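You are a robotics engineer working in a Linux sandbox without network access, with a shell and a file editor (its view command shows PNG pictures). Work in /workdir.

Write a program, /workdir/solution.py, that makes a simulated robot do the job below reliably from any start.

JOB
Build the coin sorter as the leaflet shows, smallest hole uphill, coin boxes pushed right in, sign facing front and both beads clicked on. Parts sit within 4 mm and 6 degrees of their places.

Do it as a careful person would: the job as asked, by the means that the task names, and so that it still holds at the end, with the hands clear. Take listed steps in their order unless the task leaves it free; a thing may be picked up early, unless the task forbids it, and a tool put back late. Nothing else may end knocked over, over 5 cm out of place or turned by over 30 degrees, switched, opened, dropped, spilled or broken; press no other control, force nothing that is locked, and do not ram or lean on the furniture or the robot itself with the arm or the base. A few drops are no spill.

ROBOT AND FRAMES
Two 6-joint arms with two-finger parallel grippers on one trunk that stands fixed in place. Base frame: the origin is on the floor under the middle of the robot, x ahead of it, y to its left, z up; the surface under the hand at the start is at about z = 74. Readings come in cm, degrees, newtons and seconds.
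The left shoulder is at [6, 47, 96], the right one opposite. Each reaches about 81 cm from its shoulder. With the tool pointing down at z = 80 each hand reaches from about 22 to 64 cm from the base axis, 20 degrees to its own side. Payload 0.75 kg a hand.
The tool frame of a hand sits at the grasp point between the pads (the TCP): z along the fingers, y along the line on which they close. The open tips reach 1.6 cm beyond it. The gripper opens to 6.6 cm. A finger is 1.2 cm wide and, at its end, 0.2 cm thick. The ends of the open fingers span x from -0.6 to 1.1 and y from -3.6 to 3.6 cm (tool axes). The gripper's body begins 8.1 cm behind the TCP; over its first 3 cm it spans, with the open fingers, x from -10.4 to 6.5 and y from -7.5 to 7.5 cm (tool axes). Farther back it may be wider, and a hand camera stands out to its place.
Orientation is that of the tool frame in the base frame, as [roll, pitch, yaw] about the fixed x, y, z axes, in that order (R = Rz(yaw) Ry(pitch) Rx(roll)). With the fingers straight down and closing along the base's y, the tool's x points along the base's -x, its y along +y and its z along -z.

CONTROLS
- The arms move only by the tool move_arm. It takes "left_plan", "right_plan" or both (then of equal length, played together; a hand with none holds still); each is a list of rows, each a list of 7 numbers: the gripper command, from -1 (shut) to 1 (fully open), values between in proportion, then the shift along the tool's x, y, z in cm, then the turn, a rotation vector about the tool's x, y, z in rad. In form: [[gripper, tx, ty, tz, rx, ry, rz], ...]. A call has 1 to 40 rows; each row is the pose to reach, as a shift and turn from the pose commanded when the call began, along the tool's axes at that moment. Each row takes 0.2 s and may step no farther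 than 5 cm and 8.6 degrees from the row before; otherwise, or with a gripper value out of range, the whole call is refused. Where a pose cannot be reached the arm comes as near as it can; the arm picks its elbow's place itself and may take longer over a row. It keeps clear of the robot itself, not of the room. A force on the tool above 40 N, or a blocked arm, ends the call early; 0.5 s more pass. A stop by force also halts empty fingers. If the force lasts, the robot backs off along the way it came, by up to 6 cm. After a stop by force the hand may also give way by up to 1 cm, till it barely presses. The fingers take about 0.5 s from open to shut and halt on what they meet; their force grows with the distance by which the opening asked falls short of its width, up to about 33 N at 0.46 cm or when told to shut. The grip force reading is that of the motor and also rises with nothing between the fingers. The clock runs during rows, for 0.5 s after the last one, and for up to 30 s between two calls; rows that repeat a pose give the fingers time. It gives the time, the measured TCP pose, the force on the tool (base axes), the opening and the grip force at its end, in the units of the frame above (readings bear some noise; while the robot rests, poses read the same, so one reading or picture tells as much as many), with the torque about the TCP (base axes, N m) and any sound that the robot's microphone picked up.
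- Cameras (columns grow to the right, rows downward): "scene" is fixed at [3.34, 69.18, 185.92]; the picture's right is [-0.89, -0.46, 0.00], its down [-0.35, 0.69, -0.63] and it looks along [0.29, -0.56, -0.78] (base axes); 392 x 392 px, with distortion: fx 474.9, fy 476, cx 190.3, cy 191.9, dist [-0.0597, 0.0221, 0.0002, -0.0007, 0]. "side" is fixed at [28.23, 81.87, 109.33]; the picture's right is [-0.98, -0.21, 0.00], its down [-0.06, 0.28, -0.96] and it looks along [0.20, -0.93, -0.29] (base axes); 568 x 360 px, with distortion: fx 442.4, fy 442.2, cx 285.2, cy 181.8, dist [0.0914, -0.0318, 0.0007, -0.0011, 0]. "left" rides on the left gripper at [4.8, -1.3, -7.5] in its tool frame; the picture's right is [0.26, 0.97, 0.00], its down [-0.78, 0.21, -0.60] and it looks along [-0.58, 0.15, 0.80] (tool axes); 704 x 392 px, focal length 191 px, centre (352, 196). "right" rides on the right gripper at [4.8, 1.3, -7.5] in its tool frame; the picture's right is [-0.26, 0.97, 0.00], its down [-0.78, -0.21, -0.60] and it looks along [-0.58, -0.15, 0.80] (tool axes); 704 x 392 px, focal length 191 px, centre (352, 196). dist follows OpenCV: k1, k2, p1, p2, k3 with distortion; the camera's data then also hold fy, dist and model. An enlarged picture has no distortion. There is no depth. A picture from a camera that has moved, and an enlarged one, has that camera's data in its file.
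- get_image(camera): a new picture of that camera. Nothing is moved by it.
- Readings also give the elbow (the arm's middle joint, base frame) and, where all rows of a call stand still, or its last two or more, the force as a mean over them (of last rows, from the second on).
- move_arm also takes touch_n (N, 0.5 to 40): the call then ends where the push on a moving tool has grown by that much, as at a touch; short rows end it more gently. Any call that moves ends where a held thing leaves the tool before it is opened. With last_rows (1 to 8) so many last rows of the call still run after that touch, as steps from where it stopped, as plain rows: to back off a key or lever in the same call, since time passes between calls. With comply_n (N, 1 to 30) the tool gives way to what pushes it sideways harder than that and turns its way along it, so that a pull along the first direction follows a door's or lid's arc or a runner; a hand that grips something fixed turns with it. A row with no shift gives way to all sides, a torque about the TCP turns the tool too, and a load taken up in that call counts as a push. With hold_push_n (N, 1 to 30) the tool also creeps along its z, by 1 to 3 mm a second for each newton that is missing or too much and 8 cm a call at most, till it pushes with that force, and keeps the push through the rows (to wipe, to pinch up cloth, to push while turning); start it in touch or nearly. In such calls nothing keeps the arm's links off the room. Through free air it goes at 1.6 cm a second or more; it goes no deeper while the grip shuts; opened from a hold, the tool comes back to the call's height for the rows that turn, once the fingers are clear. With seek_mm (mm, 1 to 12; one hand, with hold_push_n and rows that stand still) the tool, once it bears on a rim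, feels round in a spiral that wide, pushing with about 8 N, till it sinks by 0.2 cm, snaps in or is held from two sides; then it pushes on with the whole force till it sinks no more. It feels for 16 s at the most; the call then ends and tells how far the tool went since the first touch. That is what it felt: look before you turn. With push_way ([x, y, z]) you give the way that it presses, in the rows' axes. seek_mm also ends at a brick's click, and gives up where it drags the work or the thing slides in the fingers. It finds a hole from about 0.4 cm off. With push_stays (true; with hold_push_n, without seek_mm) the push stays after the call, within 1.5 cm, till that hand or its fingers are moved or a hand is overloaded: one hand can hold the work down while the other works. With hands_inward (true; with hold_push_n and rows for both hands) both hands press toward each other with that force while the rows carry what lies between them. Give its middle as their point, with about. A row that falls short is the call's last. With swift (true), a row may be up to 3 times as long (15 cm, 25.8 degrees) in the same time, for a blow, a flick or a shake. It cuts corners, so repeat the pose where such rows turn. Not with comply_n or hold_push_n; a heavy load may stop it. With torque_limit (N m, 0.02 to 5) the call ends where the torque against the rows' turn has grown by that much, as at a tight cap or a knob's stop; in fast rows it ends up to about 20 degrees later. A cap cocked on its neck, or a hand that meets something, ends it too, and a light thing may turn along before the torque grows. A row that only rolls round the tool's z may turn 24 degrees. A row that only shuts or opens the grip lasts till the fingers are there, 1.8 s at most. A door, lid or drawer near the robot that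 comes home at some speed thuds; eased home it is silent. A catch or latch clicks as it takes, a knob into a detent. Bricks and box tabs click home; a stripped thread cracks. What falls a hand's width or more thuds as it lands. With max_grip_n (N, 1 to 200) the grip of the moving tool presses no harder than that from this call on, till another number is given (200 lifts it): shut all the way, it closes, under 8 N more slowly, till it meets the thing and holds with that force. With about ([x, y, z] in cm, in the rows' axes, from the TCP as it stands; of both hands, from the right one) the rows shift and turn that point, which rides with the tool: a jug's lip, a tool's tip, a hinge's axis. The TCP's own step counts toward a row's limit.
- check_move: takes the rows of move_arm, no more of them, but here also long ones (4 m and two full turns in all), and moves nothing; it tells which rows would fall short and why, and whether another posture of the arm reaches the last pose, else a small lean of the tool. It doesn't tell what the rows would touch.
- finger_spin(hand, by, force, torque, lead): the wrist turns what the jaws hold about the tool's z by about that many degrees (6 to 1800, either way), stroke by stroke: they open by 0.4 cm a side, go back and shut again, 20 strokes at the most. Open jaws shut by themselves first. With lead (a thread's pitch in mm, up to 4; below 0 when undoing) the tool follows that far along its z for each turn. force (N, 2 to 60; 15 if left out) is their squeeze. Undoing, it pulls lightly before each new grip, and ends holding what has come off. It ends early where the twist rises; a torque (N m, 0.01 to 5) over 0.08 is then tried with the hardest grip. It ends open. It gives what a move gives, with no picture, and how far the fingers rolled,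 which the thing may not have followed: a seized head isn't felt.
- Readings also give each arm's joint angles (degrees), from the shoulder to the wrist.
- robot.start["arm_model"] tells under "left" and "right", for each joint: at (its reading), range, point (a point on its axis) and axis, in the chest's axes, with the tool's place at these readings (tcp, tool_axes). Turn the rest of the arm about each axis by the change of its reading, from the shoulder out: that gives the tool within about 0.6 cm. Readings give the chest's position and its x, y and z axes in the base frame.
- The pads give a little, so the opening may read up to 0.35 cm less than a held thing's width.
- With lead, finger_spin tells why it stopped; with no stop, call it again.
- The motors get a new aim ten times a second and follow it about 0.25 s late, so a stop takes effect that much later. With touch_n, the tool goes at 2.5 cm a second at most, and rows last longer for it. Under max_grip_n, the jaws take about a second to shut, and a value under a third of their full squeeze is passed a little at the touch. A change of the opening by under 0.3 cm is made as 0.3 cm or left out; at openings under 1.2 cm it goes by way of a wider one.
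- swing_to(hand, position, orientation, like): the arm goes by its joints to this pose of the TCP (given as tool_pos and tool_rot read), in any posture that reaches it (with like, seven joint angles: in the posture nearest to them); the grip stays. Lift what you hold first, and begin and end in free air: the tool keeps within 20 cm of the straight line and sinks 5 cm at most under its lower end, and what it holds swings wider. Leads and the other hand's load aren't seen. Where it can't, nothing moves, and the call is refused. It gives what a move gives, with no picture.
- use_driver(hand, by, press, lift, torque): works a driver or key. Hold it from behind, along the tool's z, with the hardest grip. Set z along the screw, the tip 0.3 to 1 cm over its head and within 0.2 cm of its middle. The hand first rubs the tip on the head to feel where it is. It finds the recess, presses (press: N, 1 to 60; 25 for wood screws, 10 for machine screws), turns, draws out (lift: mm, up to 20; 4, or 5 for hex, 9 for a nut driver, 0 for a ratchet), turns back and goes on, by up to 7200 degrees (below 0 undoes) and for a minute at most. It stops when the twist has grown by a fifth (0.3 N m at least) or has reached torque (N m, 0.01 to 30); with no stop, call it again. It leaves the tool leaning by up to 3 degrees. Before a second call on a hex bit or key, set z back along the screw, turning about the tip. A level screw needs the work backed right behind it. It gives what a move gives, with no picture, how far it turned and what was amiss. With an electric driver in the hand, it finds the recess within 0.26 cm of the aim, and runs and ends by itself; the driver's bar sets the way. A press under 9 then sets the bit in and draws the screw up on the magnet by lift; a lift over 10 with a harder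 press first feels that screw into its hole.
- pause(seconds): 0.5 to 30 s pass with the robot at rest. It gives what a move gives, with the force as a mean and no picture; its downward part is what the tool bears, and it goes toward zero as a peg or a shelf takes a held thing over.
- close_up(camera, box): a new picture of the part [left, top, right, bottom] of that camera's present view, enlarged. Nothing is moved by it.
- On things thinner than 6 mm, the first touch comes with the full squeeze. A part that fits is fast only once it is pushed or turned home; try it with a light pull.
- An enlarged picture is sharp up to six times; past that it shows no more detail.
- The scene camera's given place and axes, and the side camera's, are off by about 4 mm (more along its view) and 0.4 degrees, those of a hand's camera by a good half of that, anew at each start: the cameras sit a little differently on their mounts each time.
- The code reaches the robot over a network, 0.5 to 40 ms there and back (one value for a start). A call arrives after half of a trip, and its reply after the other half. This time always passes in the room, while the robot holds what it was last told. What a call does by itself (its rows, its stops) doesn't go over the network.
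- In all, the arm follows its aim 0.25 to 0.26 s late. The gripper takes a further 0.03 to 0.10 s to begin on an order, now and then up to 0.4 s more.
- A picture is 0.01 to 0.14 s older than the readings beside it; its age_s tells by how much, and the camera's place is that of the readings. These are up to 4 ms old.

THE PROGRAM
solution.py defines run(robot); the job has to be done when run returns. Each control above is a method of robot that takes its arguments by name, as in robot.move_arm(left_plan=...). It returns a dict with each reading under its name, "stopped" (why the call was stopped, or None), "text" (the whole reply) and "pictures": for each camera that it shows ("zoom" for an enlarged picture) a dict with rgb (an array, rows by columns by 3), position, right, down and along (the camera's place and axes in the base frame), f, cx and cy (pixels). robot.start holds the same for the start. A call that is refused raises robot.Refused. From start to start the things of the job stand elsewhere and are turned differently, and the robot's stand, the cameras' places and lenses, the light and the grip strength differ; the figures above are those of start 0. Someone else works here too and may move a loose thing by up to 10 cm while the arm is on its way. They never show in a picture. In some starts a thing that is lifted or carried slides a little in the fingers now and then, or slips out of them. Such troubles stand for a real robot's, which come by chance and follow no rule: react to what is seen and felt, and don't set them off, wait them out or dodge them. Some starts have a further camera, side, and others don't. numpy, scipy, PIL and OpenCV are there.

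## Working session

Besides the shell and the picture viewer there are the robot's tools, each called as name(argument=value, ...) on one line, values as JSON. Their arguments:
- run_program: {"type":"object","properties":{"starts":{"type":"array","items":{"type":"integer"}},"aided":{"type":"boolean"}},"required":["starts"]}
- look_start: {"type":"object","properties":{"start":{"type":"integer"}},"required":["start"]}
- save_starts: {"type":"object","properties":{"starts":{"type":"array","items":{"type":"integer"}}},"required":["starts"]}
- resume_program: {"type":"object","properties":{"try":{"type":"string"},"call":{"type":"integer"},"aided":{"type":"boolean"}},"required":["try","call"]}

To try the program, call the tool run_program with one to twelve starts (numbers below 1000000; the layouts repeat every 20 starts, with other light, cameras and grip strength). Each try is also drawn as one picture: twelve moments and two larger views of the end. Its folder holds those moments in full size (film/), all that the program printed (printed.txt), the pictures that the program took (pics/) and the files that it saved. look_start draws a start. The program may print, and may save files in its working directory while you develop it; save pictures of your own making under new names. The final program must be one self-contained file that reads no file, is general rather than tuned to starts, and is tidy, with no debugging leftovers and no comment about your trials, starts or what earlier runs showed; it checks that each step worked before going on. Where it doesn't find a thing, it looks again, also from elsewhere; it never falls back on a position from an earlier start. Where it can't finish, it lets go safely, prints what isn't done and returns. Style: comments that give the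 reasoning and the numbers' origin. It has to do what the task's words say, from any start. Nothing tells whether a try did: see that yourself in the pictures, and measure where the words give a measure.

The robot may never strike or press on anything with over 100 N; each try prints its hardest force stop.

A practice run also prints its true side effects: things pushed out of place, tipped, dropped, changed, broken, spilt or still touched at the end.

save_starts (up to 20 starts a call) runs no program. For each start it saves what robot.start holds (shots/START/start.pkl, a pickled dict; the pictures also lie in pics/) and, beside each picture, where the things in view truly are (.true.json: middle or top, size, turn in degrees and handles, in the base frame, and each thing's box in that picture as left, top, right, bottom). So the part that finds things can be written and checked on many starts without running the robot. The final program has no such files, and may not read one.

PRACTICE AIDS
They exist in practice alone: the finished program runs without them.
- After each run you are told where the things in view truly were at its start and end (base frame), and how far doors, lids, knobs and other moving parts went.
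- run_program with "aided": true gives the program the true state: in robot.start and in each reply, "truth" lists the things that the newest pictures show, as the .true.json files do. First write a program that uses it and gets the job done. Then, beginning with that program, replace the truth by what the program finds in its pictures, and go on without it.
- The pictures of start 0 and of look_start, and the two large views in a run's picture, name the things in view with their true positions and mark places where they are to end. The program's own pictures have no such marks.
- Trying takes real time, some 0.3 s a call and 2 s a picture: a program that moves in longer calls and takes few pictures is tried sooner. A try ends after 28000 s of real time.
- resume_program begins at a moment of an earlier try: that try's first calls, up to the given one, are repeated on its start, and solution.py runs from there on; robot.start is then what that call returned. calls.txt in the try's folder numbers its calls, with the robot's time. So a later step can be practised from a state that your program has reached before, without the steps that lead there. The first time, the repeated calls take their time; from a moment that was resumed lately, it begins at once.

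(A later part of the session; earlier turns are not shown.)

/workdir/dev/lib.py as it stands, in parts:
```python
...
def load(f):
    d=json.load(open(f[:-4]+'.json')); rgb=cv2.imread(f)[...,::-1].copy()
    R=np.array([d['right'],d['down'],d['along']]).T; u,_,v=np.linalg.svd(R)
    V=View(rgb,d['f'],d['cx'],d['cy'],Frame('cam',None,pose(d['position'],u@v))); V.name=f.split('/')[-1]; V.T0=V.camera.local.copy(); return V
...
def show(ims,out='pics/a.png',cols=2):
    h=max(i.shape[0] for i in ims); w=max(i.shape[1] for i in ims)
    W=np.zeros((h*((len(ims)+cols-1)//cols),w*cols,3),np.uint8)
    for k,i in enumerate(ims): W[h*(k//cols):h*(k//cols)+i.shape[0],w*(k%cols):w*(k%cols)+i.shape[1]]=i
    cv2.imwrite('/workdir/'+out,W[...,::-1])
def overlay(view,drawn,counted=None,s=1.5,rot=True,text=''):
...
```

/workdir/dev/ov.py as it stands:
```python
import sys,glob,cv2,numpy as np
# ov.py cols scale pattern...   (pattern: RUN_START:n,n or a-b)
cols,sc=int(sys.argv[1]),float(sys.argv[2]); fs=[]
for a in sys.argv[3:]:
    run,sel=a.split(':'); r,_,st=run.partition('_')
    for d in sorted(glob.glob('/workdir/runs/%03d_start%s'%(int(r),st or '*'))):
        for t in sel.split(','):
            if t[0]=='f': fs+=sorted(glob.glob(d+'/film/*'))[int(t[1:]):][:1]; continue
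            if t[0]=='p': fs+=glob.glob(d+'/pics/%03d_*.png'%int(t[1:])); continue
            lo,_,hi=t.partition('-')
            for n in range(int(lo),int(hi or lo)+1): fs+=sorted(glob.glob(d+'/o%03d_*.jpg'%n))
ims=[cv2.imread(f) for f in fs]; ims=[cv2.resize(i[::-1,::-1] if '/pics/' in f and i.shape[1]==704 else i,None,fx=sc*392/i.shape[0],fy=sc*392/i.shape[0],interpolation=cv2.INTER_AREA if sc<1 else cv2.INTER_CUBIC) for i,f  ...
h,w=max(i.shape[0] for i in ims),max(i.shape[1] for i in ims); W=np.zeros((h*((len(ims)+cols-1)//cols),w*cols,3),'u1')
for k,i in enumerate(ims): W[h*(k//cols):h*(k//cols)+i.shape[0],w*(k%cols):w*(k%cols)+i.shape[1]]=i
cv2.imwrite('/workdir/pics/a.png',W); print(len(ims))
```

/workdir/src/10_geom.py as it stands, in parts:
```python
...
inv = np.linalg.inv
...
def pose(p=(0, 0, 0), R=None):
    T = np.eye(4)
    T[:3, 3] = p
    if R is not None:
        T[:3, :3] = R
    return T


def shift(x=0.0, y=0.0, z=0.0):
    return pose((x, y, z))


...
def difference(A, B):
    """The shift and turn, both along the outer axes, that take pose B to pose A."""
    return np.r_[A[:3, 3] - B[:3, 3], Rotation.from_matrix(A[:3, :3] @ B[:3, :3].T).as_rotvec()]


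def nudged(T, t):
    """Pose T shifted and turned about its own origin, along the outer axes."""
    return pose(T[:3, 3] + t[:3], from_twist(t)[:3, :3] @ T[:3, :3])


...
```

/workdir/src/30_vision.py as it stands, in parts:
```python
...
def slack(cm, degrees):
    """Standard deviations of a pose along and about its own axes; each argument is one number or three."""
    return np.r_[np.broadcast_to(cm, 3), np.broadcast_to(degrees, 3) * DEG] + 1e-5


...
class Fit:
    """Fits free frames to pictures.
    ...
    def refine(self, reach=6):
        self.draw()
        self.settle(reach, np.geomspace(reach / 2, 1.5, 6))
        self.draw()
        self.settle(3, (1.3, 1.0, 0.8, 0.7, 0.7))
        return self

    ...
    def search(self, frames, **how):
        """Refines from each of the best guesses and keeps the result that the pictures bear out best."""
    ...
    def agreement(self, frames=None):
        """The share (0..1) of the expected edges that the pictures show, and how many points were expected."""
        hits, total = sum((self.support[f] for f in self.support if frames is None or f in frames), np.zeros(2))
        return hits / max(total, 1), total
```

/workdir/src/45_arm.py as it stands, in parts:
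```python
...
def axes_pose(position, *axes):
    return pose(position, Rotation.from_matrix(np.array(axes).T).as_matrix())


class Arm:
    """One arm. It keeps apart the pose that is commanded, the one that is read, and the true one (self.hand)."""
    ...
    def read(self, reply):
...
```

run_program(starts=[1])

```text
start 1: the program ran to its end; ended at 223 s after 131 calls; force stops 0; side effects: cs rib4 is still touched; picture: runs/015_start1/film.png
truly, at the start (base frame, cm): stop wall middle [47.6, -36.7, 77.7], turned -93.0 degrees; upright rib middle [66.0, 18.7, 81.0], turned -90.0 degrees; upright rib middle [66.0, 33.7, 80.5], turned -90.0 degrees; upright rib middle [66.0, 13.7, 80.1], turned -90.0 degrees; upright rib middle [66.0, 23.7, 79.6], turned -90.0 degrees; upright rib middle [66.0, 28.7, 79.6], turned -90.0 degrees; holed ramp middle [42.1, -36.4, 75.6], turned -93.0 degrees; side rail middle [63.0, -37.5, 80.0], turned -93.0 degrees; side rail middle [58.2, -37.3, 80.0], turned -93.0 degrees; coin slot block middle [43.2, 29.7, 75.6], turned 0.0 degrees; coin box middle [53.7, 20.3, 76.1], turned -90.0 degrees; coin box middle [53.7, 33.9, 76.1], turned -90.0 degrees; coin box middle [53.7, 13.5, 76.1], turned -90.0 degrees; coin box middle [53.7, 27.1, 76.1], turned -90.0 degrees; sign post middle [68.4, -32.8, 84.1], turned -93.0 degrees; sign post middle [67.8, -42.8, 84.1], turned -93.0 degrees
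truly, at the end (base frame, cm): stop wall middle [54.4, -5.9, 77.5], turned -101.0 degrees; upright rib middle [66.0, 19.0, 81.0], turned -90.0 degrees; upright rib middle [66.0, 33.9, 80.6], turned -90.0 degrees; upright rib middle [66.1, 13.9, 80.1], turned -90.0 degrees; upright rib middle [66.0, 23.9, 79.6], turned -90.0 degrees; upright rib middle [50.4, 0.6, 79.4], turned -101.0 degrees; holed ramp middle [42.0, -36.4, 75.6], turned -93.0 degrees; side rail middle [62.9, -37.6, 80.0], turned -93.0 degrees; side rail middle [58.1, -37.3, 80.0], turned -93.0 degrees; coin slot block middle [43.2, 29.8, 75.6], turned 0.0 degrees; coin box middle [53.7, 20.4, 76.1], turned -90.0 degrees; coin box middle [53.7, 34.0, 76.1], turned -90.0 degrees; coin box middle [53.8, 13.7, 76.1], turned -90.0 degrees; coin box middle [53.7, 27.2, 76.1], turned -90.0 degrees; sign post middle [68.2, -32.9, 84.1], turned -93.0 degrees; sign post middle [67.7, -42.8, 84.1], turned -93.0 degrees
24 locate rib 5 0.86/493 left ha[ 0.  -0.01 -0.01 -0.08 -0.04 0.04] rib 5[ 0.12 0.01 -0.02 0.1 -0.2 -0.02] rib 5 0.88/173
pinch miss [-0.07 -0.01  0.01]
opening 0.49 moved [-0.03 -0.08 -0.01 -0.02 -0.09 -0.16]
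lifted, opening 0.49
  #25 bearing 0.79/425 left ha[ 1.  -0.21 0.04 -0.04 -0.38 -1.05]
  #26 bearing 0.79/472 right h[ 0.18 0.11 -0.02 0.41 0.2  0.56]
  #27 work rib 5 0.72/1311 left ha[-0.01 0.02 0.  0.06 0.12 -0.03] right h[-0.  0.02 -0.02 0.06 0.02 -0. ] pads[-0.01 0.03 -0.25 -1.44 -0.61 0.59] rib 5 0.63/332
  #28 bearing 0.81/391 left ha[-0.  0.01 0.  -0.15 -0.25 0.05]
  #29 work rib 5 0.70/1263 left ha[-0.02 0.03 0.02 0.14 0.15 0. ] right h[ 0.04 -0.1 -0.02 -0.22 0.05 -0.03] pads[-0.01 0.  -0.03 -0.2  0.36 -0.13] rib 5 0.62/367
settled [-0.01  0.09 -0.1 ]
 in 0.0 [ 0.37 -0.2   1.37] -0.24 -1.06 -0.52]
  #30 work rib 5 0.72/1288 left ha[-0.01 -0.  -0.  0.08 0.14 -0.03] right h[-0.01 0.01 -0.03 0.09 0.02 -0.02] pads[-0.01 -0.  -0.05 0.15 1.45 0.01] rib 5 0.66/367
settled [-0.03 -0.01  0.02]
 in 0.0 [ 0.41 -0.22  1.41] -0.37 -1.15 -0.28]
  #31 bearing 0.80/403 left ha[ 0.07 -0.04 -0.06 -0.29 -0.38 0.06]
  #32 work rib 5 0.72/1270 left ha[-0.03 0.02 0.02 0.1  0.3 -0.04] right h[ 0.01 0.05 0.  -0.04 -0.03 -0.04] pads[-0.03 0.01 0.02 -0.21 1.63 0.12] rib 5 0.67/365
settled [-0.1  -0.02 -0.06]
 in 0.0 [ 0.02 -0.24  0.2 ] 2  0.04 0.09 0.07]
pushed [ 0.04 -0.23  0.17]
  #33 bearing 0.82/411 left ha[ 0.04 0.02 0.01 -0.01 -0.12 0.04]
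  #34 work rib 5 0.70/1169 left ha[ 0.02 0.01 -0.02 -0.02 0.05 -0.08] right h[-0.03 -0.06 0.05 -0.08 -0.05 0.01] pads[-0.01 0.01 0.02 0.11 0.13 -0.83] rib 5 0.64/339
seen [ 0.01 -0.24 0.13 -0.9 -0.11 0.61]
  #35 bearing 0.80/828 left ha[ 0.13 -0.3 -0.03 -0.26 -0.16 -0. ]
  #36 locate rib 5 0.83/818 left ha[-0.01 0.05 0.01 0.19 0.05 0.01] rib 5[ 0.21 -0.02 -0.02 -0.49 -0.2 -0.42] rib 5 0.82/194
left at [ 0.21 -0.02 -0.02 -0.49 -0.2 -0.42]
-- checkpoint 112 clock 181 cpu 17
== rib 5 right lean 50 [0.   0.   5.49] to [  0.  -10.4   0. ]
  #37 bearing 0.82/509 right h[ 0.16 0.02 0.18 -0.02 -0.5  0.26]
  #38 locate rib 5 0.84/506 right h[-0.02 0.1 -0.02 0.33 0.04 -0.04] rib 5[-0.03 0.05 0.  -0.26 0.05 -0.03] rib 5 0.76/82
  #39 bearing 0.82/685 right h[-0.01 -0.02 0.02 -0.01 0.07 -0.03]
  #40 locate rib 5 0.83/677 right h[-0.  0.01 -0.  0.02 0.01 -0.01] rib 5[ 0.02 0.04 0.  0.08 -0.13 0.2 ] rib 5 0.78/90
pinch miss [ 1.27 -1.65 -0.4 ]
opening 0.0 moved [-0.05 0.01 0.01 0.02 -0.1 -0.06]
TROUBLE the fingers did not shut on the rib 5
```

```bash
cd /workdir && head -62 runs/015_start1/printed.txt | cut -c1-230
```

```text
  #0 find right tray 0.82/582 right t[ 7.2  3.85 -0.  -0.  -0.  -1.12] right h[ 0.09 -0.06 -0.21 -0.77 0.51 0. ]
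  #1 find board 0.96/165 board[ 7.71 4.3  0.  -0.  0.  1.54] right h[ 0.23 -0.03 0.13 0.17 -0.05 0.36]
  #2 find board 0.95/199 board[ 0.13 0.01 -0.  0.  0.  -0.55] left ha[ 0.63 -1.09 -1.08 0.05 -0.24 -4.63]
  #3 find left tray 0.85/569 left tr[ 7.64 4.18 -0.  0.  -0.  -0.14] left ha[-0.17 -0.14 -0.95 0.5  0.54 -0.04]
-- checkpoint 15 clock 29 cpu 4
  #4 bearing 0.94/415 right h[ 0.5  0.54 -0.18 -1.01 -0.43 0.68]
  #5 locate board 0.94/415 right h[ 0. -0. 0. 0. -0. -0.] board[-0. 0. 0. -0. 0. -0.]
  #6 bearing 0.94/369 right h[0.05 0.04 0.02 0.04 0.05 0.03]
  #7 locate board 0.94/369 right h[-0. -0. 0. -0. 0. 0.] board[-0. 0. -0. -0. -0. -0.]
pinch miss [-0.11 -0.05 -0.03]
opening 2.17 moved [-0.02 0.  -0.02 -0.02 0.  0.06]
  #8 board moved 0.87/462 board[ 0.4  0.09 -0.  -0.  0.  -1.57] right h[ 0.14 0.04 0.1  0.17 -0.29 0.33]
board [49.22 -5.86 75.3 -0.27 -0.1 -2.1 ]
-- checkpoint 28 clock 52 cpu 5
== stop wall right lean 40 [ 0.  -2.5  3.4] to [5.05 0.   0.  ]
  #9 bearing 0.82/1189 right h[-0.18 0.21 0.16 -1.68 0.23 -0.05]
  #10 locate stop wall 0.84/1169 right h[ 0.01 -0.01 -0.01 -0.09 -0.05 -0.02] stop wa[-0.02 0.12 -0.02 0.87 0.67 0.07] stop wall 0.87/238
  #11 bearing 0.82/789 right h[-0.01 0.09 0.04 -0.11 0.28 -0.01]
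  #12 locate stop wall 0.83/776 right h[ 0.01 0.01 -0.01 0.03 -0.06 -0.07] stop wa[-0.02 0.2 -0.02 0.99 -0.01 0.36] stop wall 0.81/147
pinch miss [-0.03 -0.07 -0.1 ]
opening 0.49 moved [ 0.07 0.1 -0.01 -0.2  0.2 -0.22]
lifted, opening 0.49
  #13 bearing 0.95/465 left ha[ 0.91 -0.  0.24 -0.31 -0.87 -0.17]
  #14 bearing 0.98/140 right h[0.3 0.07 0.16 0.35 0.43 0.86]
  #15 work stop wall 0.80/1171 left ha[ 0.03 -0.  0.  -0.02 -0.09 0.01] right h[-0.04 0.  -0.21 -0.18 0.43 -0.1 ] pads[ 0.08 0.02 -0.02 0.76 1.46 -0.23] stop wall 0.67/452
  #16 bearing 0.99/251 right h[ 0.03 -0.03 0.16 0.09 -0.4  0.08]
  #17 work stop wall 0.74/1468 left ha[ 0.02 -0.02 0.  -0.07 -0.05 -0. ] right h[-0.02 -0.02 -0.18 -0.18 0.53 0.14] pads[-0.01 0.01 -0.01 0.03 -0.12 -0.17] stop wall 0.63/670
settled [ 0.02  0.06 -0.03]
 in 0.0 [-0.11 -0.09  0.05] 5 0.06 0.54 -0.01]
pushed [-0.04 -0.06  0.06]
  #18 work stop wall 0.66/1460 left ha[-0.02 0.02 -0.05 -0.05 0.06 -0.18] right h[ 0.03 -0.1  0.12 -0.29 -0.03 0.17] pads[-0.03 0.03 -0.04 0.44 -0.05 -0.39] stop wall 0.53/602
seen [ 0.05 -0.  -0.  0.13 0.13 -0.07]
  #19 bearing 0.84/695 right h[-0.07 0.03 0.08 0.57 -0.45 -0.28]
  #20 locate stop wall 0.90/672 right h[ 0.  -0.04 0.04 -0.2 -0.04 0.01] stop wa[ 0.25 0.05 -0.01 0.05 -1.7 -0.4 ] stop wall 0.81/200
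left at [ 0.25 0.05 -0.01 0.05 -1.7 -0.4 ]
-- checkpoint 60 clock 110 cpu 11
== rib 5 left lean 40 [0.   0.   5.49] to [0.  5.2 0. ]
  #21 bearing 0.80/715 left ha[ 0.76 0.3 -0.44 0.99 0.04 0.27]
  #22 locate rib 5 0.81/713 left ha[ 0.  0.01 0.  0.03 -0.02 0.01] rib 5[ 0.  0.  0.01 -0.09 0.34 0.01] rib 5 0.87/170
  #23 bearing 0.84/484 left ha[ 0.1  0.05 -0.04 -0.11 -0.34 -0.07]
  #24 locate rib 5 0.86/493 left ha[ 0.  -0.01 -0.01 -0.08 -0.04 0.04] rib 5[ 0.12 0.01 -0.02 0.1 -0.2 -0.02] rib 5 0.88/173
pinch miss [-0.07 -0.01  0.01]
opening 0.49 moved [-0.03 -0.08 -0.01 -0.02 -0.09 -0.16]
lifted, opening 0.49
  #25 bearing 0.79/425 left ha[ 1.  -0.21 0.04 -0.04 -0.38 -1.05]
  #26 bearing 0.79/472 right h[ 0.18 0.11 -0.02 0.41 0.2  0.56]
  #27 work rib 5 0.72/1311 left ha[-0.01 0.02 0.  0.06 0.12 -0.03] right h[-0.  0.02 -0.02 0.06 0.02 -0. ] pads[-0.01 0.03 -0.25 -1.44 -0.61 0.59] rib 5 0.63/332
  #28 bearing 0.81/391 left ha[-0.  0.01 0.  -0.15 -0.25 0.05]
  #29 work rib 5 0.70/1263 left ha[-0.02 0.03 0.02 0.14 0.15 0. ] right h[ 0.04 -0.1 -0.02 -0.22 0.05 -0.03] pads[-0.01 0.  -0.03 -0.2  0.36 -0.13] rib 5 0.62/367
settled [-0.01  0.09 -0.1 ]
 in 0.0 [ 0.37 -0.2   1.37] -0.24 -1.06 -0.52]
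  #30 work rib 5 0.72/1288 left ha[-0.01 -0.  -0.  0.08 0.14 -0.03] right h[-0.01 0.01 -0.03 0.09 0.02 -0.02] pads[-0.01 -0.  -0.05 0.15 1.45 0.01] rib 5 0.66/367
settled [-0.03 -0.01  0.02]
 in 0.0 [ 0.41 -0.22  1.41] -0.37 -1.15 -0.28]
  #31 bearing 0.80/403 left ha[ 0.07 -0.04 -0.06 -0.29 -0.38 0.06]
  #32 work rib 5 0.72/1270 left ha[-0.03 0.02 0.02 0.1  0.3 -0.04] right h[ 0.01 0.05 0.  -0.04 -0.03 -0.04] pads[-0.03 0.01 0.02 -0.21 1.63 0.12] rib 5 0.67/365
settled [-0.1  -0.02 -0.06]
 in 0.0 [ 0.02 -0.24  0.2 ] 2  0.04 0.09 0.07]
pushed [ 0.04 -0.23  0.17]
  #33 bearing 0.82/411 left ha[ 0.04 0.02 0.01 -0.01 -0.12 0.04]
  #34 work rib 5 0.70/1169 left ha[ 0.02 0.01 -0.02 -0.02 0.05 -0.08] right h[-0.03 -0.06 0.05 -0.08 -0.05 0.01] pads[-0.01 0.01 0.02 0.11 0.13 -0.83] rib 5 0.64/339
seen [ 0.01 -0.24 0.13 -0.9 -0.11 0.61]
```

View /workdir/runs/015_start1/film.png

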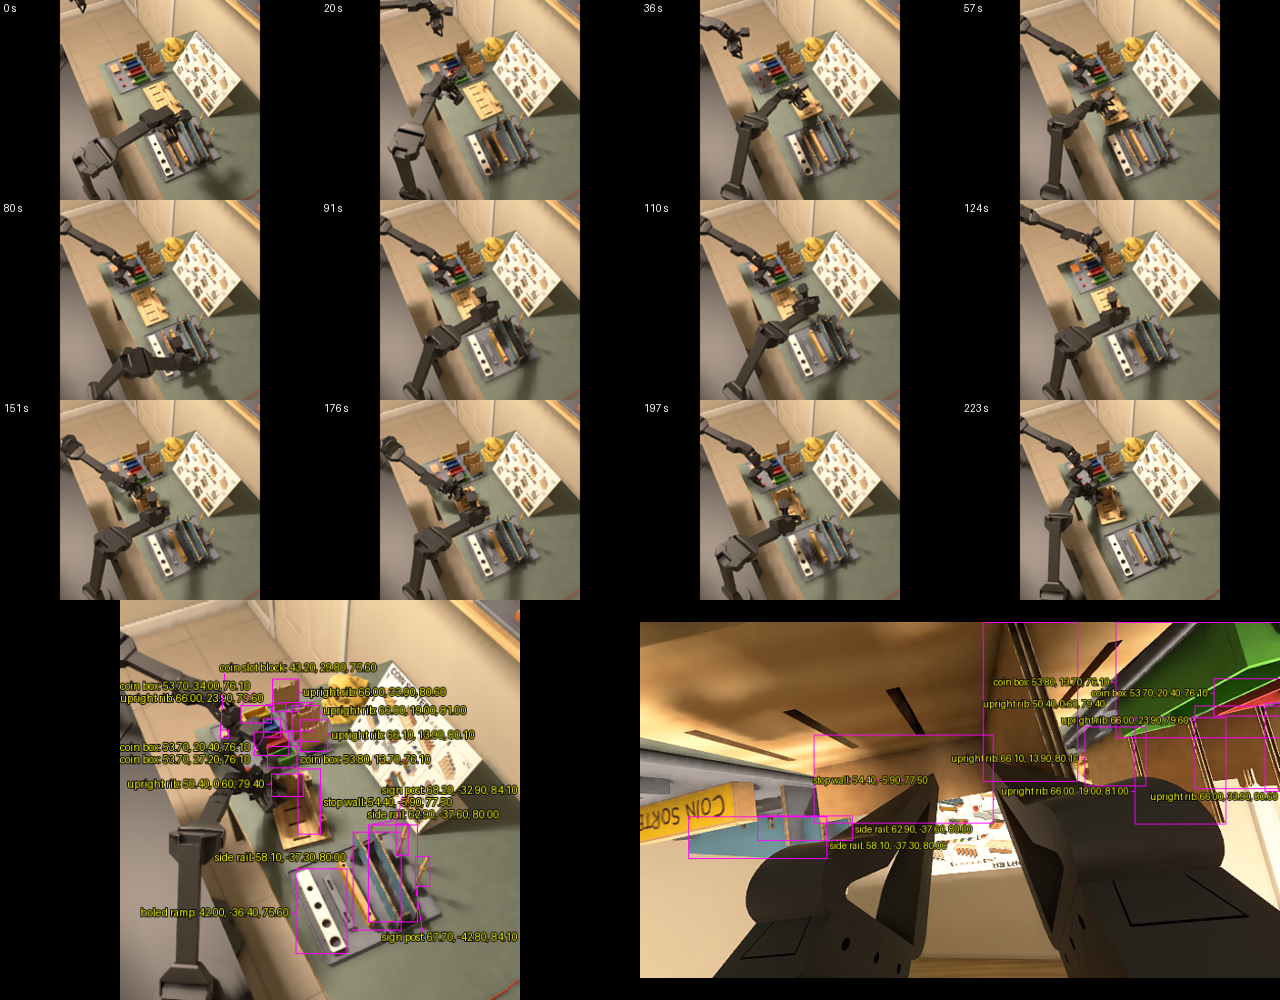

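```bash
cd /workdir && python3 dev/ov.py 2 1.3 15_1:17,29,34
```

```text
6
```

View /workdir/pics/a.png

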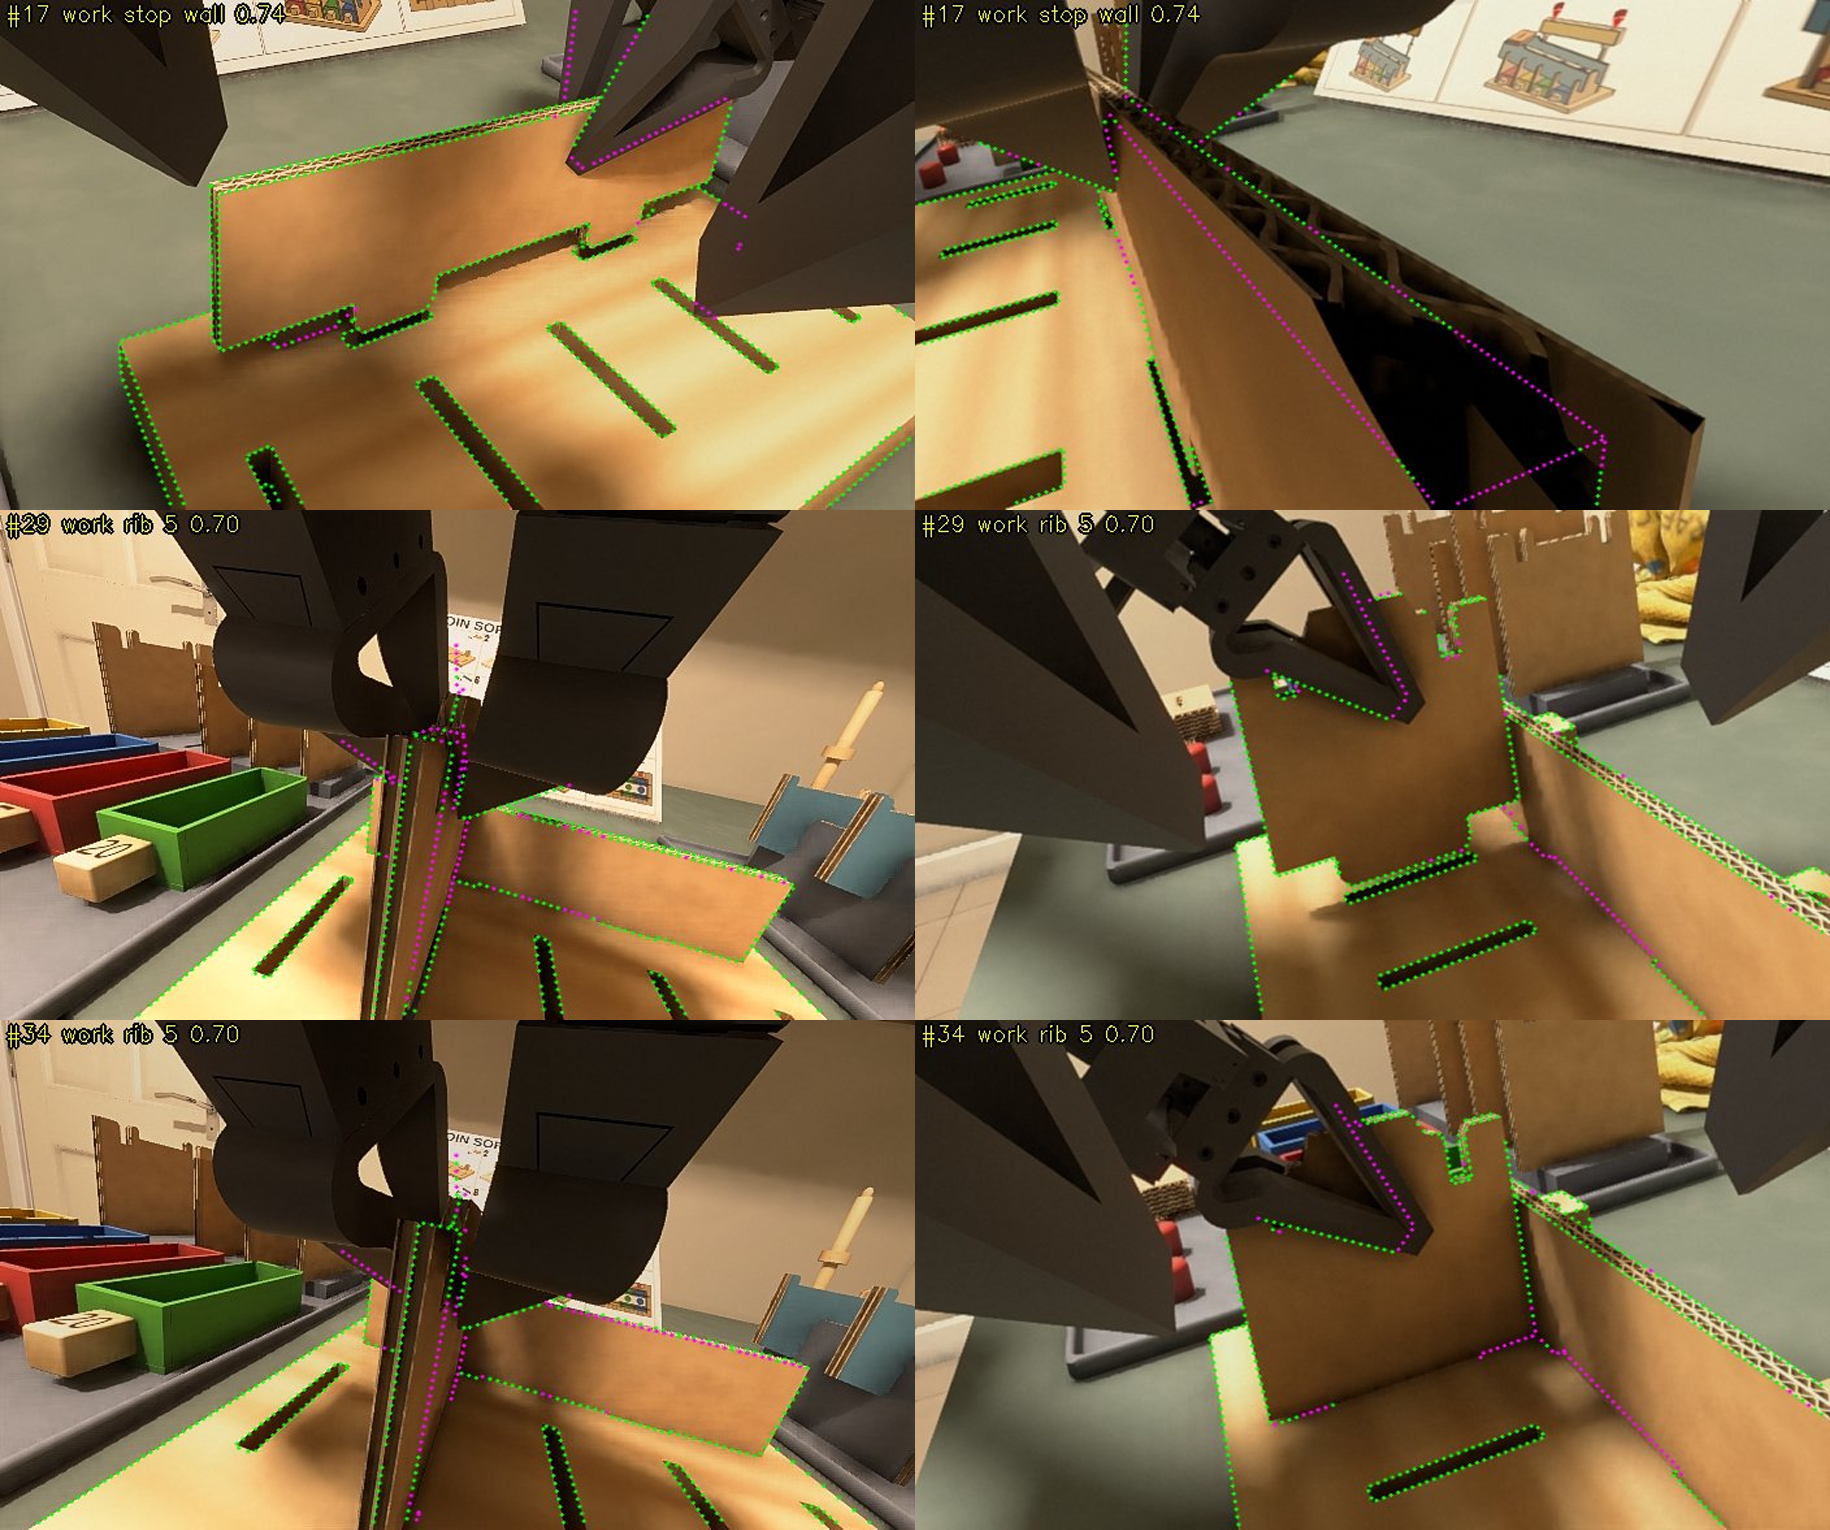

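```bash
cd /workdir && cat > dev/t6.py <<'EOF'
exec(open('dev/lib.py').read())
d='runs/015_start1/'
print(*[l.strip() for l in open(d+'calls.txt') if 'get_image' in l or 'close_up' in l][:40],sep=' | ')
import os; print(sorted(os.listdir(d+'pics'))[:60:2])
st=json.load(open(d+'state0015.json')); s0=json.load(open(d+'start.json'))
for name,k in (('left',-4),('right',-1)):
    p=s0['pictures'][name]; cam=axes_pose(p['position'],p['right'],p['down'],p['along'])
    rd=pose(s0[name+'_tool_pos'],Rotation.from_euler('xyz',s0[name+'_tool_rot'],degrees=True).as_matrix())
    print(name,difference(np.array(st['frames'][k][1]),inv(rd)@cam)*[1,1,1,57,57,57],s0[name+'_grip_width'],p['f'],p['cx'],p['cy'])
EOF
python3 dev/t6.py
```

```text
2 1.3 s get_image | 4 2.8 s get_image | 6 7.5 s get_image | 9 14.6 s get_image | 12 23.0 s get_image | 15 29.1 s get_image | 19 37.8 s get_image | 21 40.2 s get_image | 28 52.0 s get_image | 36 77.0 s close_up | 38 79.6 s get_image | 45 95.6 s close_up | 46 96.0 s get_image | 48 98.0 s close_up | 49 98.1 s close_up | 55 105.2 s close_up | 56 105.2 s close_up | 60 110.1 s close_up | 66 124.3 s close_up | 68 127.1 s get_image | 75 143.5 s get_image | 76 143.9 s close_up | 78 146.0 s get_image | 79 146.1 s close_up | 90 158.7 s get_image | 91 158.7 s close_up | 95 163.4 s get_image | 96 163.5 s close_up | 107 175.7 s get_image | 108 176.2 s close_up | 112 181.1 s close_up | 121 206.2 s get_image | 123 208.2 s close_up
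['000_left.json', '000_right.json', '000_scene.json', '000_side.json', '002_left.json', '004_right.json', '007_right.json', '011_right.json', '015_left.json', '019_left.json', '024_right.json', '026_right.json', '035_right.json', '046_zoom.json', '049_right.json', '058_zoom.json', '059_right.json', '062_zoom.json', '063_zoom.json', '070_zoom.json', '071_zoom.json', '076_zoom.json', '084_zoom.json', '086_left.json', '095_left.json', '096_zoom.json', '098_left.json', '099_zoom.json', '111_left.json', '112_zoom.json']
left [-0.158  0.27   0.864 -0.065  0.054  0.513] 6.61 190.9 352.0 196.0
right [ 0.228 -0.092  0.236  0.059  0.007 -0.066] 6.61 190.9 352.0 196.0
```

```bash
cd /workdir && cat > dev/t7.py <<'EOF'
exec(open('dev/lib.py').read())
ims=[]
for n in range(0,20,2):
    class R: start=pickle.load(open('shots/%d/start.pkl'%n,'rb'))
    for name in ('left','right'):
        a=Arm(R,name); st=a.camera.local.copy()
        fit=Fit([(a.wide,a.fingers,a.fingers)],{a.camera:slack(.25,.25)}); fit.search([a.camera])
        print(n,name,(difference(a.camera.local,st)*[1,1,1,57,57,57]).round(2),'%.2f/%d'%fit.agreement(),np.sqrt(np.diag(fit.covariance))[:3].round(3))
        if n in(0,4): ims.append(overlay(a.wide,a.fingers,s=1.3))
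show(ims)
EOF
python3 dev/t7.py
```

```text
0 left [ 0.21  0.13  0.08 -0.16  0.11  0.18] 0.96/122 [0.039 0.032 0.036]
0 right [-0.13 -0.12  0.11  0.02  0.    0.11] 0.97/121 [0.037 0.032 0.034]
2 left [ 0.22 -0.14 -0.1  -0.04  0.02  0.07] 0.98/116 [0.041 0.034 0.039]
2 right [-0.17 -0.01 -0.07 -0.1   0.02  0.2 ] 0.92/115 [0.038 0.034 0.036]
4 left [ 0.14  0.07  0.04  0.02 -0.05 -0.22] 0.90/121 [0.04  0.032 0.037]
4 right [-0.04  0.03 -0.1   0.11 -0.02 -0.2 ] 0.95/116 [0.039 0.033 0.037]
6 left [ 0.28  0.21 -0.07  0.01 -0.   -0.16] 0.99/119 [0.041 0.033 0.038]
6 right [-0.28 -0.13  0.17  0.07  0.04  0.01] 0.98/121 [0.036 0.031 0.033]
8 left [-0.23  0.37  0.54 -0.15  0.01  0.02] 0.97/133 [0.035 0.028 0.031]
8 right [ 0.19 -0.14  0.16  0.13 -0.02 -0.05] 0.95/126 [0.039 0.03  0.037]
10 left [ 0.01 -0.15 -0.02  0.06 -0.06 -0.11] 0.98/116 [0.039 0.033 0.037]
10 right [-0.14 -0.05  0.13  0.07 -0.04  0.13] 0.96/122 [0.038 0.032 0.035]
12 left [-0.27  0.08  0.45 -0.09 -0.03 -0.03] 0.99/128 [0.036 0.029 0.032]
12 right [-0.02 -0.02  0.42  0.03 -0.08 -0.  ] 0.96/132 [0.037 0.028 0.033]
14 left [-0.11 -0.41  0.03 -0.08 -0.    0.12] 0.98/117 [0.038 0.033 0.037]
14 right [-0.15 -0.05  0.18  0.09 -0.05 -0.13] 0.93/125 [0.037 0.031 0.034]
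16 left [-0.01 -0.1  -0.02 -0.04  0.02 -0.02] 0.87/116 [0.04  0.034 0.039]
16 right [-0.16 -0.04 -0.14 -0.03 -0.01  0.16] 0.96/113 [0.038 0.035 0.036]
18 left [-0.22 -0.16  0.25 -0.04  0.02  0.07] 0.98/122 [0.037 0.031 0.035]
18 right [-0.    0.19  0.34  0.02  0.06 -0.14] 0.95/129 [0.037 0.029 0.034]
```

View /workdir/pics/a.png

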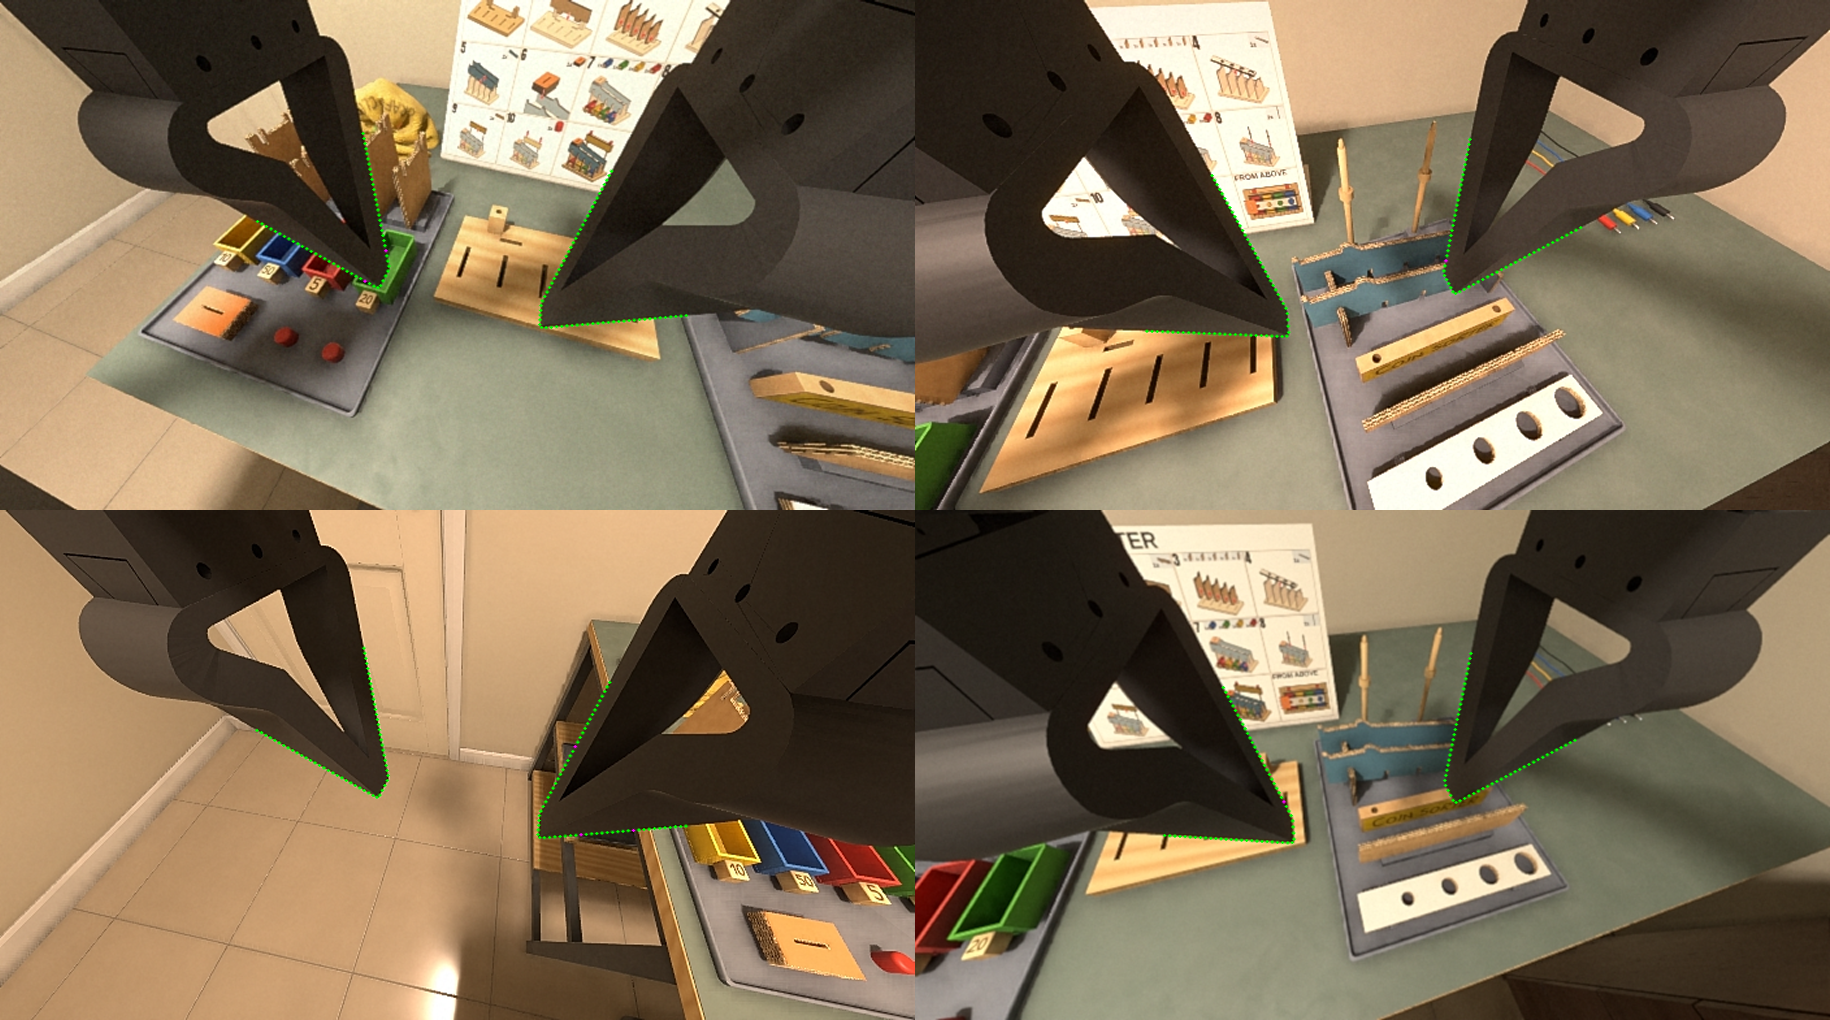

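```bash
cd /workdir && cat > dev/t8.py <<'EOF'
exec(open('dev/lib.py').read())
d='runs/015_start1/'
class R: start=pickle.load(open('shots/1/start.pkl','rb'))
ims=[]
for name,pics in (('left',[(0,6.61),(2,6.61),(86,3.0),(95,.49),(98,.49)]),('right',[(0,6.61),(49,3.0),(59,.49)])):
    a=Arm(R,name); st=a.camera.local.copy()
    for n,op in pics:
        v=load(d+'pics/%03d_%s.png'%(n,name)); v.camera=a.camera
        for f,s in zip(a.fingers,(-1,1)): f.local=shift(y=s*op/2)
        if op>6:
            a.camera.local=st.copy(); fit=Fit([(v,a.fingers,a.fingers)],{a.camera:slack(.25,.25)}); fit.search([a.camera])
            print(n,name,(difference(a.camera.local,st)*[1,1,1,57,57,57]).round(2),'%.2f/%d'%fit.agreement())
        else:
            if n!=98: ims.append(overlay(v,a.fingers,s=1.3))
            fit=Fit([(v,a.fingers,a.fingers)],{f:slack((0,.2,0),0) for f in a.fingers}); fit.search(a.fingers)
            print(n,name,op,[f.local[:3,3] for f in a.fingers],'%.2f/%d'%fit.agreement())
show(ims)
EOF
python3 dev/t8.py
```

```text
0 left [ 0.08 -0.13  0.06  0.03  0.05 -0.33] 0.87/119
2 left [ 0.08 -0.14  0.06  0.02  0.05 -0.34] 0.85/119
86 left 3.0 [array([-0.   , -1.542, -0.   ]), array([-0.   ,  1.509, -0.   ])] 0.96/103
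95 left 0.49 [array([-0.   , -0.308, -0.   ]), array([0.   , 0.572, 0.   ])] 0.60/71
98 left 0.49 [array([-0.   , -0.308, -0.   ]), array([0.   , 0.575, 0.   ])] 0.61/73
0 right [ 0.23 -0.09  0.23  0.06  0.01 -0.06] 0.95/128
49 right 3.0 [array([-0.   , -1.505, -0.   ]), array([-0.   ,  1.505, -0.   ])] 0.93/113
59 right 0.49 [array([-0.  , -0.26, -0.  ]), array([-0.   ,  0.286, -0.   ])] 0.67/84
```

View /workdir/pics/a.png

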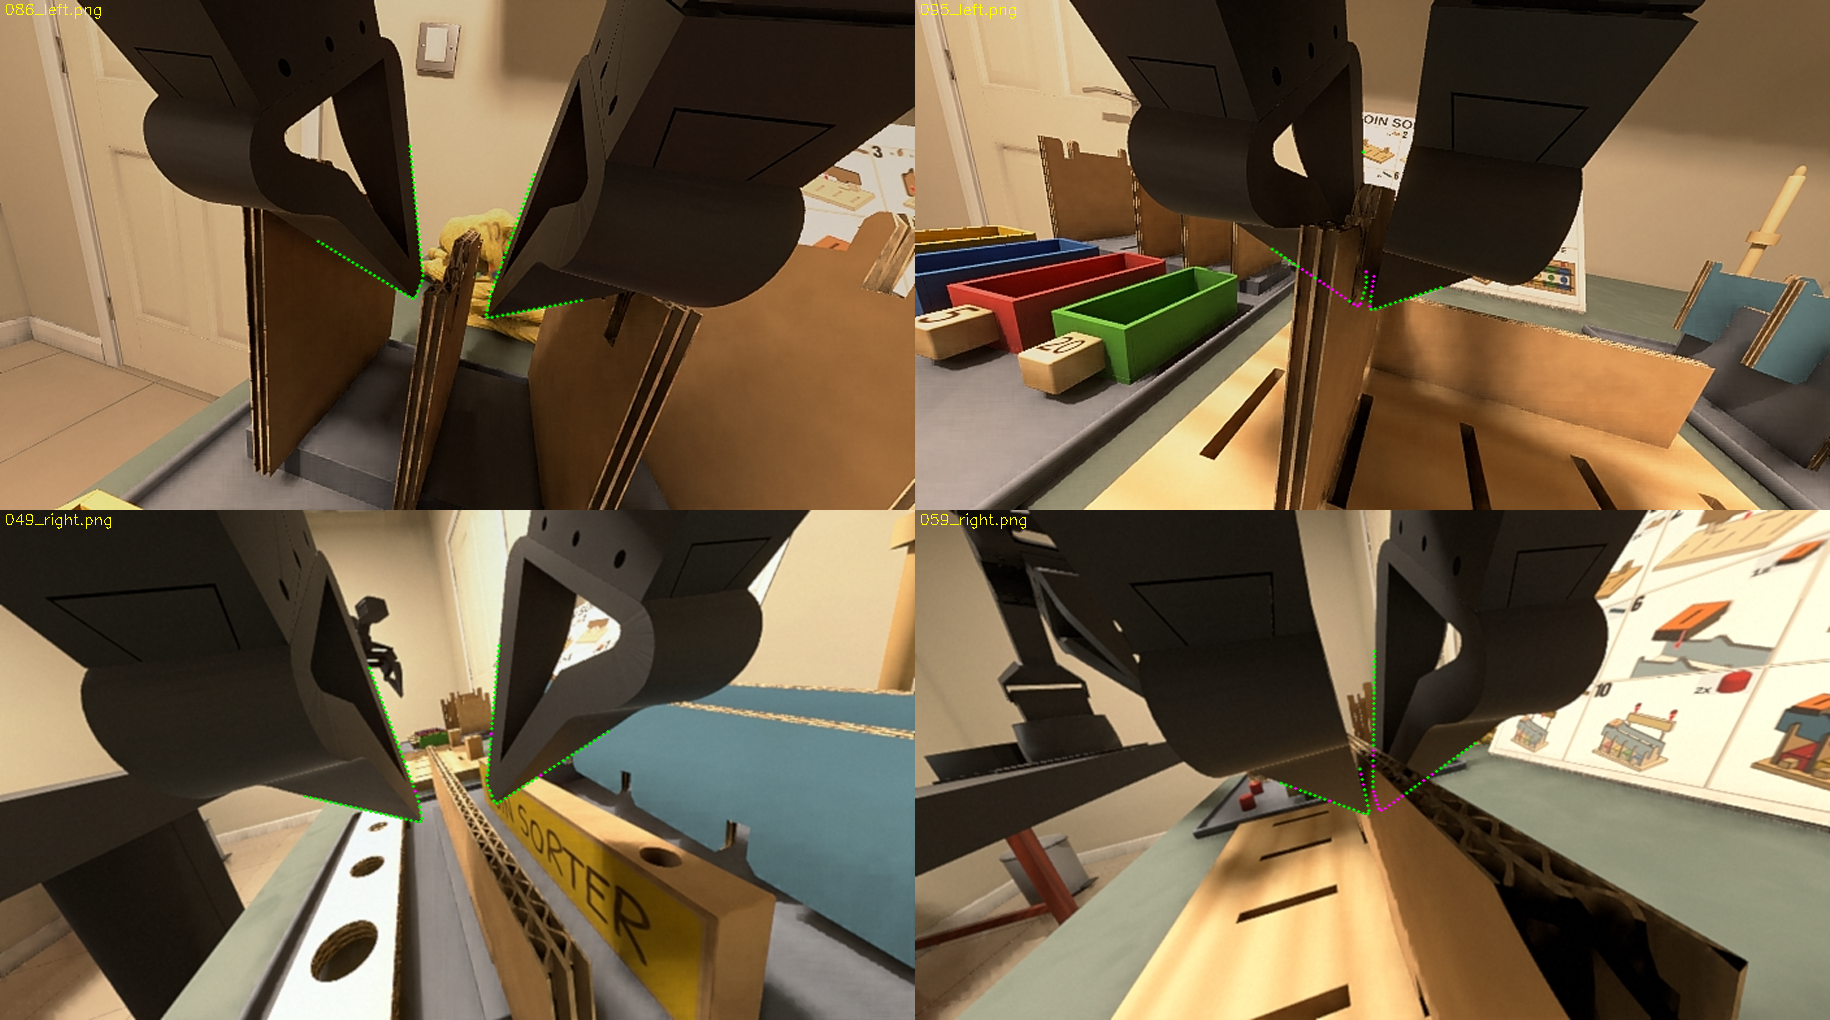

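```bash
cd /workdir && cat > dev/t7.py <<'EOF'
exec(open('dev/lib.py').read())
bad=0
for n in range(20):
    class R: start=pickle.load(open('shots/%d/start.pkl'%n,'rb'))
    for name in ('left','right'):
        a=Arm(R,name); st=a.camera.local.copy(); res=[]
        for k in range(3):
            a.camera.local=st.copy()
            fit=Fit([(a.wide,a.fingers,a.fingers)],{a.camera:slack(.25,.25)}); fit.search([a.camera],keep=int(sys.argv[1]))
            res.append(np.r_[difference(a.camera.local,st)[:3],fit.agreement()])
        res=np.array(res)
        if np.ptp(res[:,:3],axis=0).max()>.06 or res[:,3].min()<.8: print(n,name,*res.round(2))
EOF
python3 dev/t7.py 3 > /tmp/a & python3 dev/t7.py 10 > /tmp/b; wait; cat /tmp/a; echo; cat /tmp/b
```

```text
(no output)
```

```bash
cd /workdir && cat > dev/t8.py <<'EOF'
exec(open('dev/lib.py').read())
d='runs/015_start1/'
class R: start=pickle.load(open('shots/1/start.pkl','rb'))
a=Arm(R,'left'); st=a.camera.local.copy(); v=load(d+'pics/002_left.png'); v.camera=a.camera
for keep in (3,8):
  out=[]
  for k in range(12):
    a.camera.local=st.copy(); fit=Fit([(v,a.fingers,a.fingers)],{a.camera:slack(.25,.25)}); fit.search([a.camera],keep=keep)
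    out.append('%.2f(%.2f/%d)'%(difference(a.camera.local,st)[2],*fit.agreement()))
  print(keep,*out)
a.camera.local=nudged(st,np.array([-0.158,0.27,0.864,0,0,.009])); fit=Fit([(v,a.fingers,a.fingers)],{a.camera:slack(.25,.25)}).refine(); print(fit.agreement())
show([overlay(v,a.fingers,s=1.3)],cols=1)
EOF
python3 dev/t8.py
```

```text
3 0.86(0.90/144) 0.06(0.85/119) 0.06(0.85/119) 0.06(0.85/118) 0.06(0.85/119) 0.06(0.85/118) 0.86(0.90/144) 0.06(0.85/119) 0.06(0.85/119) 0.05(0.85/118) 0.06(0.85/119) 0.06(0.85/118)
8 0.86(0.90/144) 0.86(0.90/144) 0.86(0.90/144) 0.86(0.90/144) 0.86(0.90/144) 0.86(0.90/144) 0.86(0.90/144) 0.86(0.90/144) 0.86(0.90/144) 0.86(0.90/144) 0.86(0.90/144) 0.86(0.90/144)
(np.float64(0.9034509227181776), np.float64(149.0))
```

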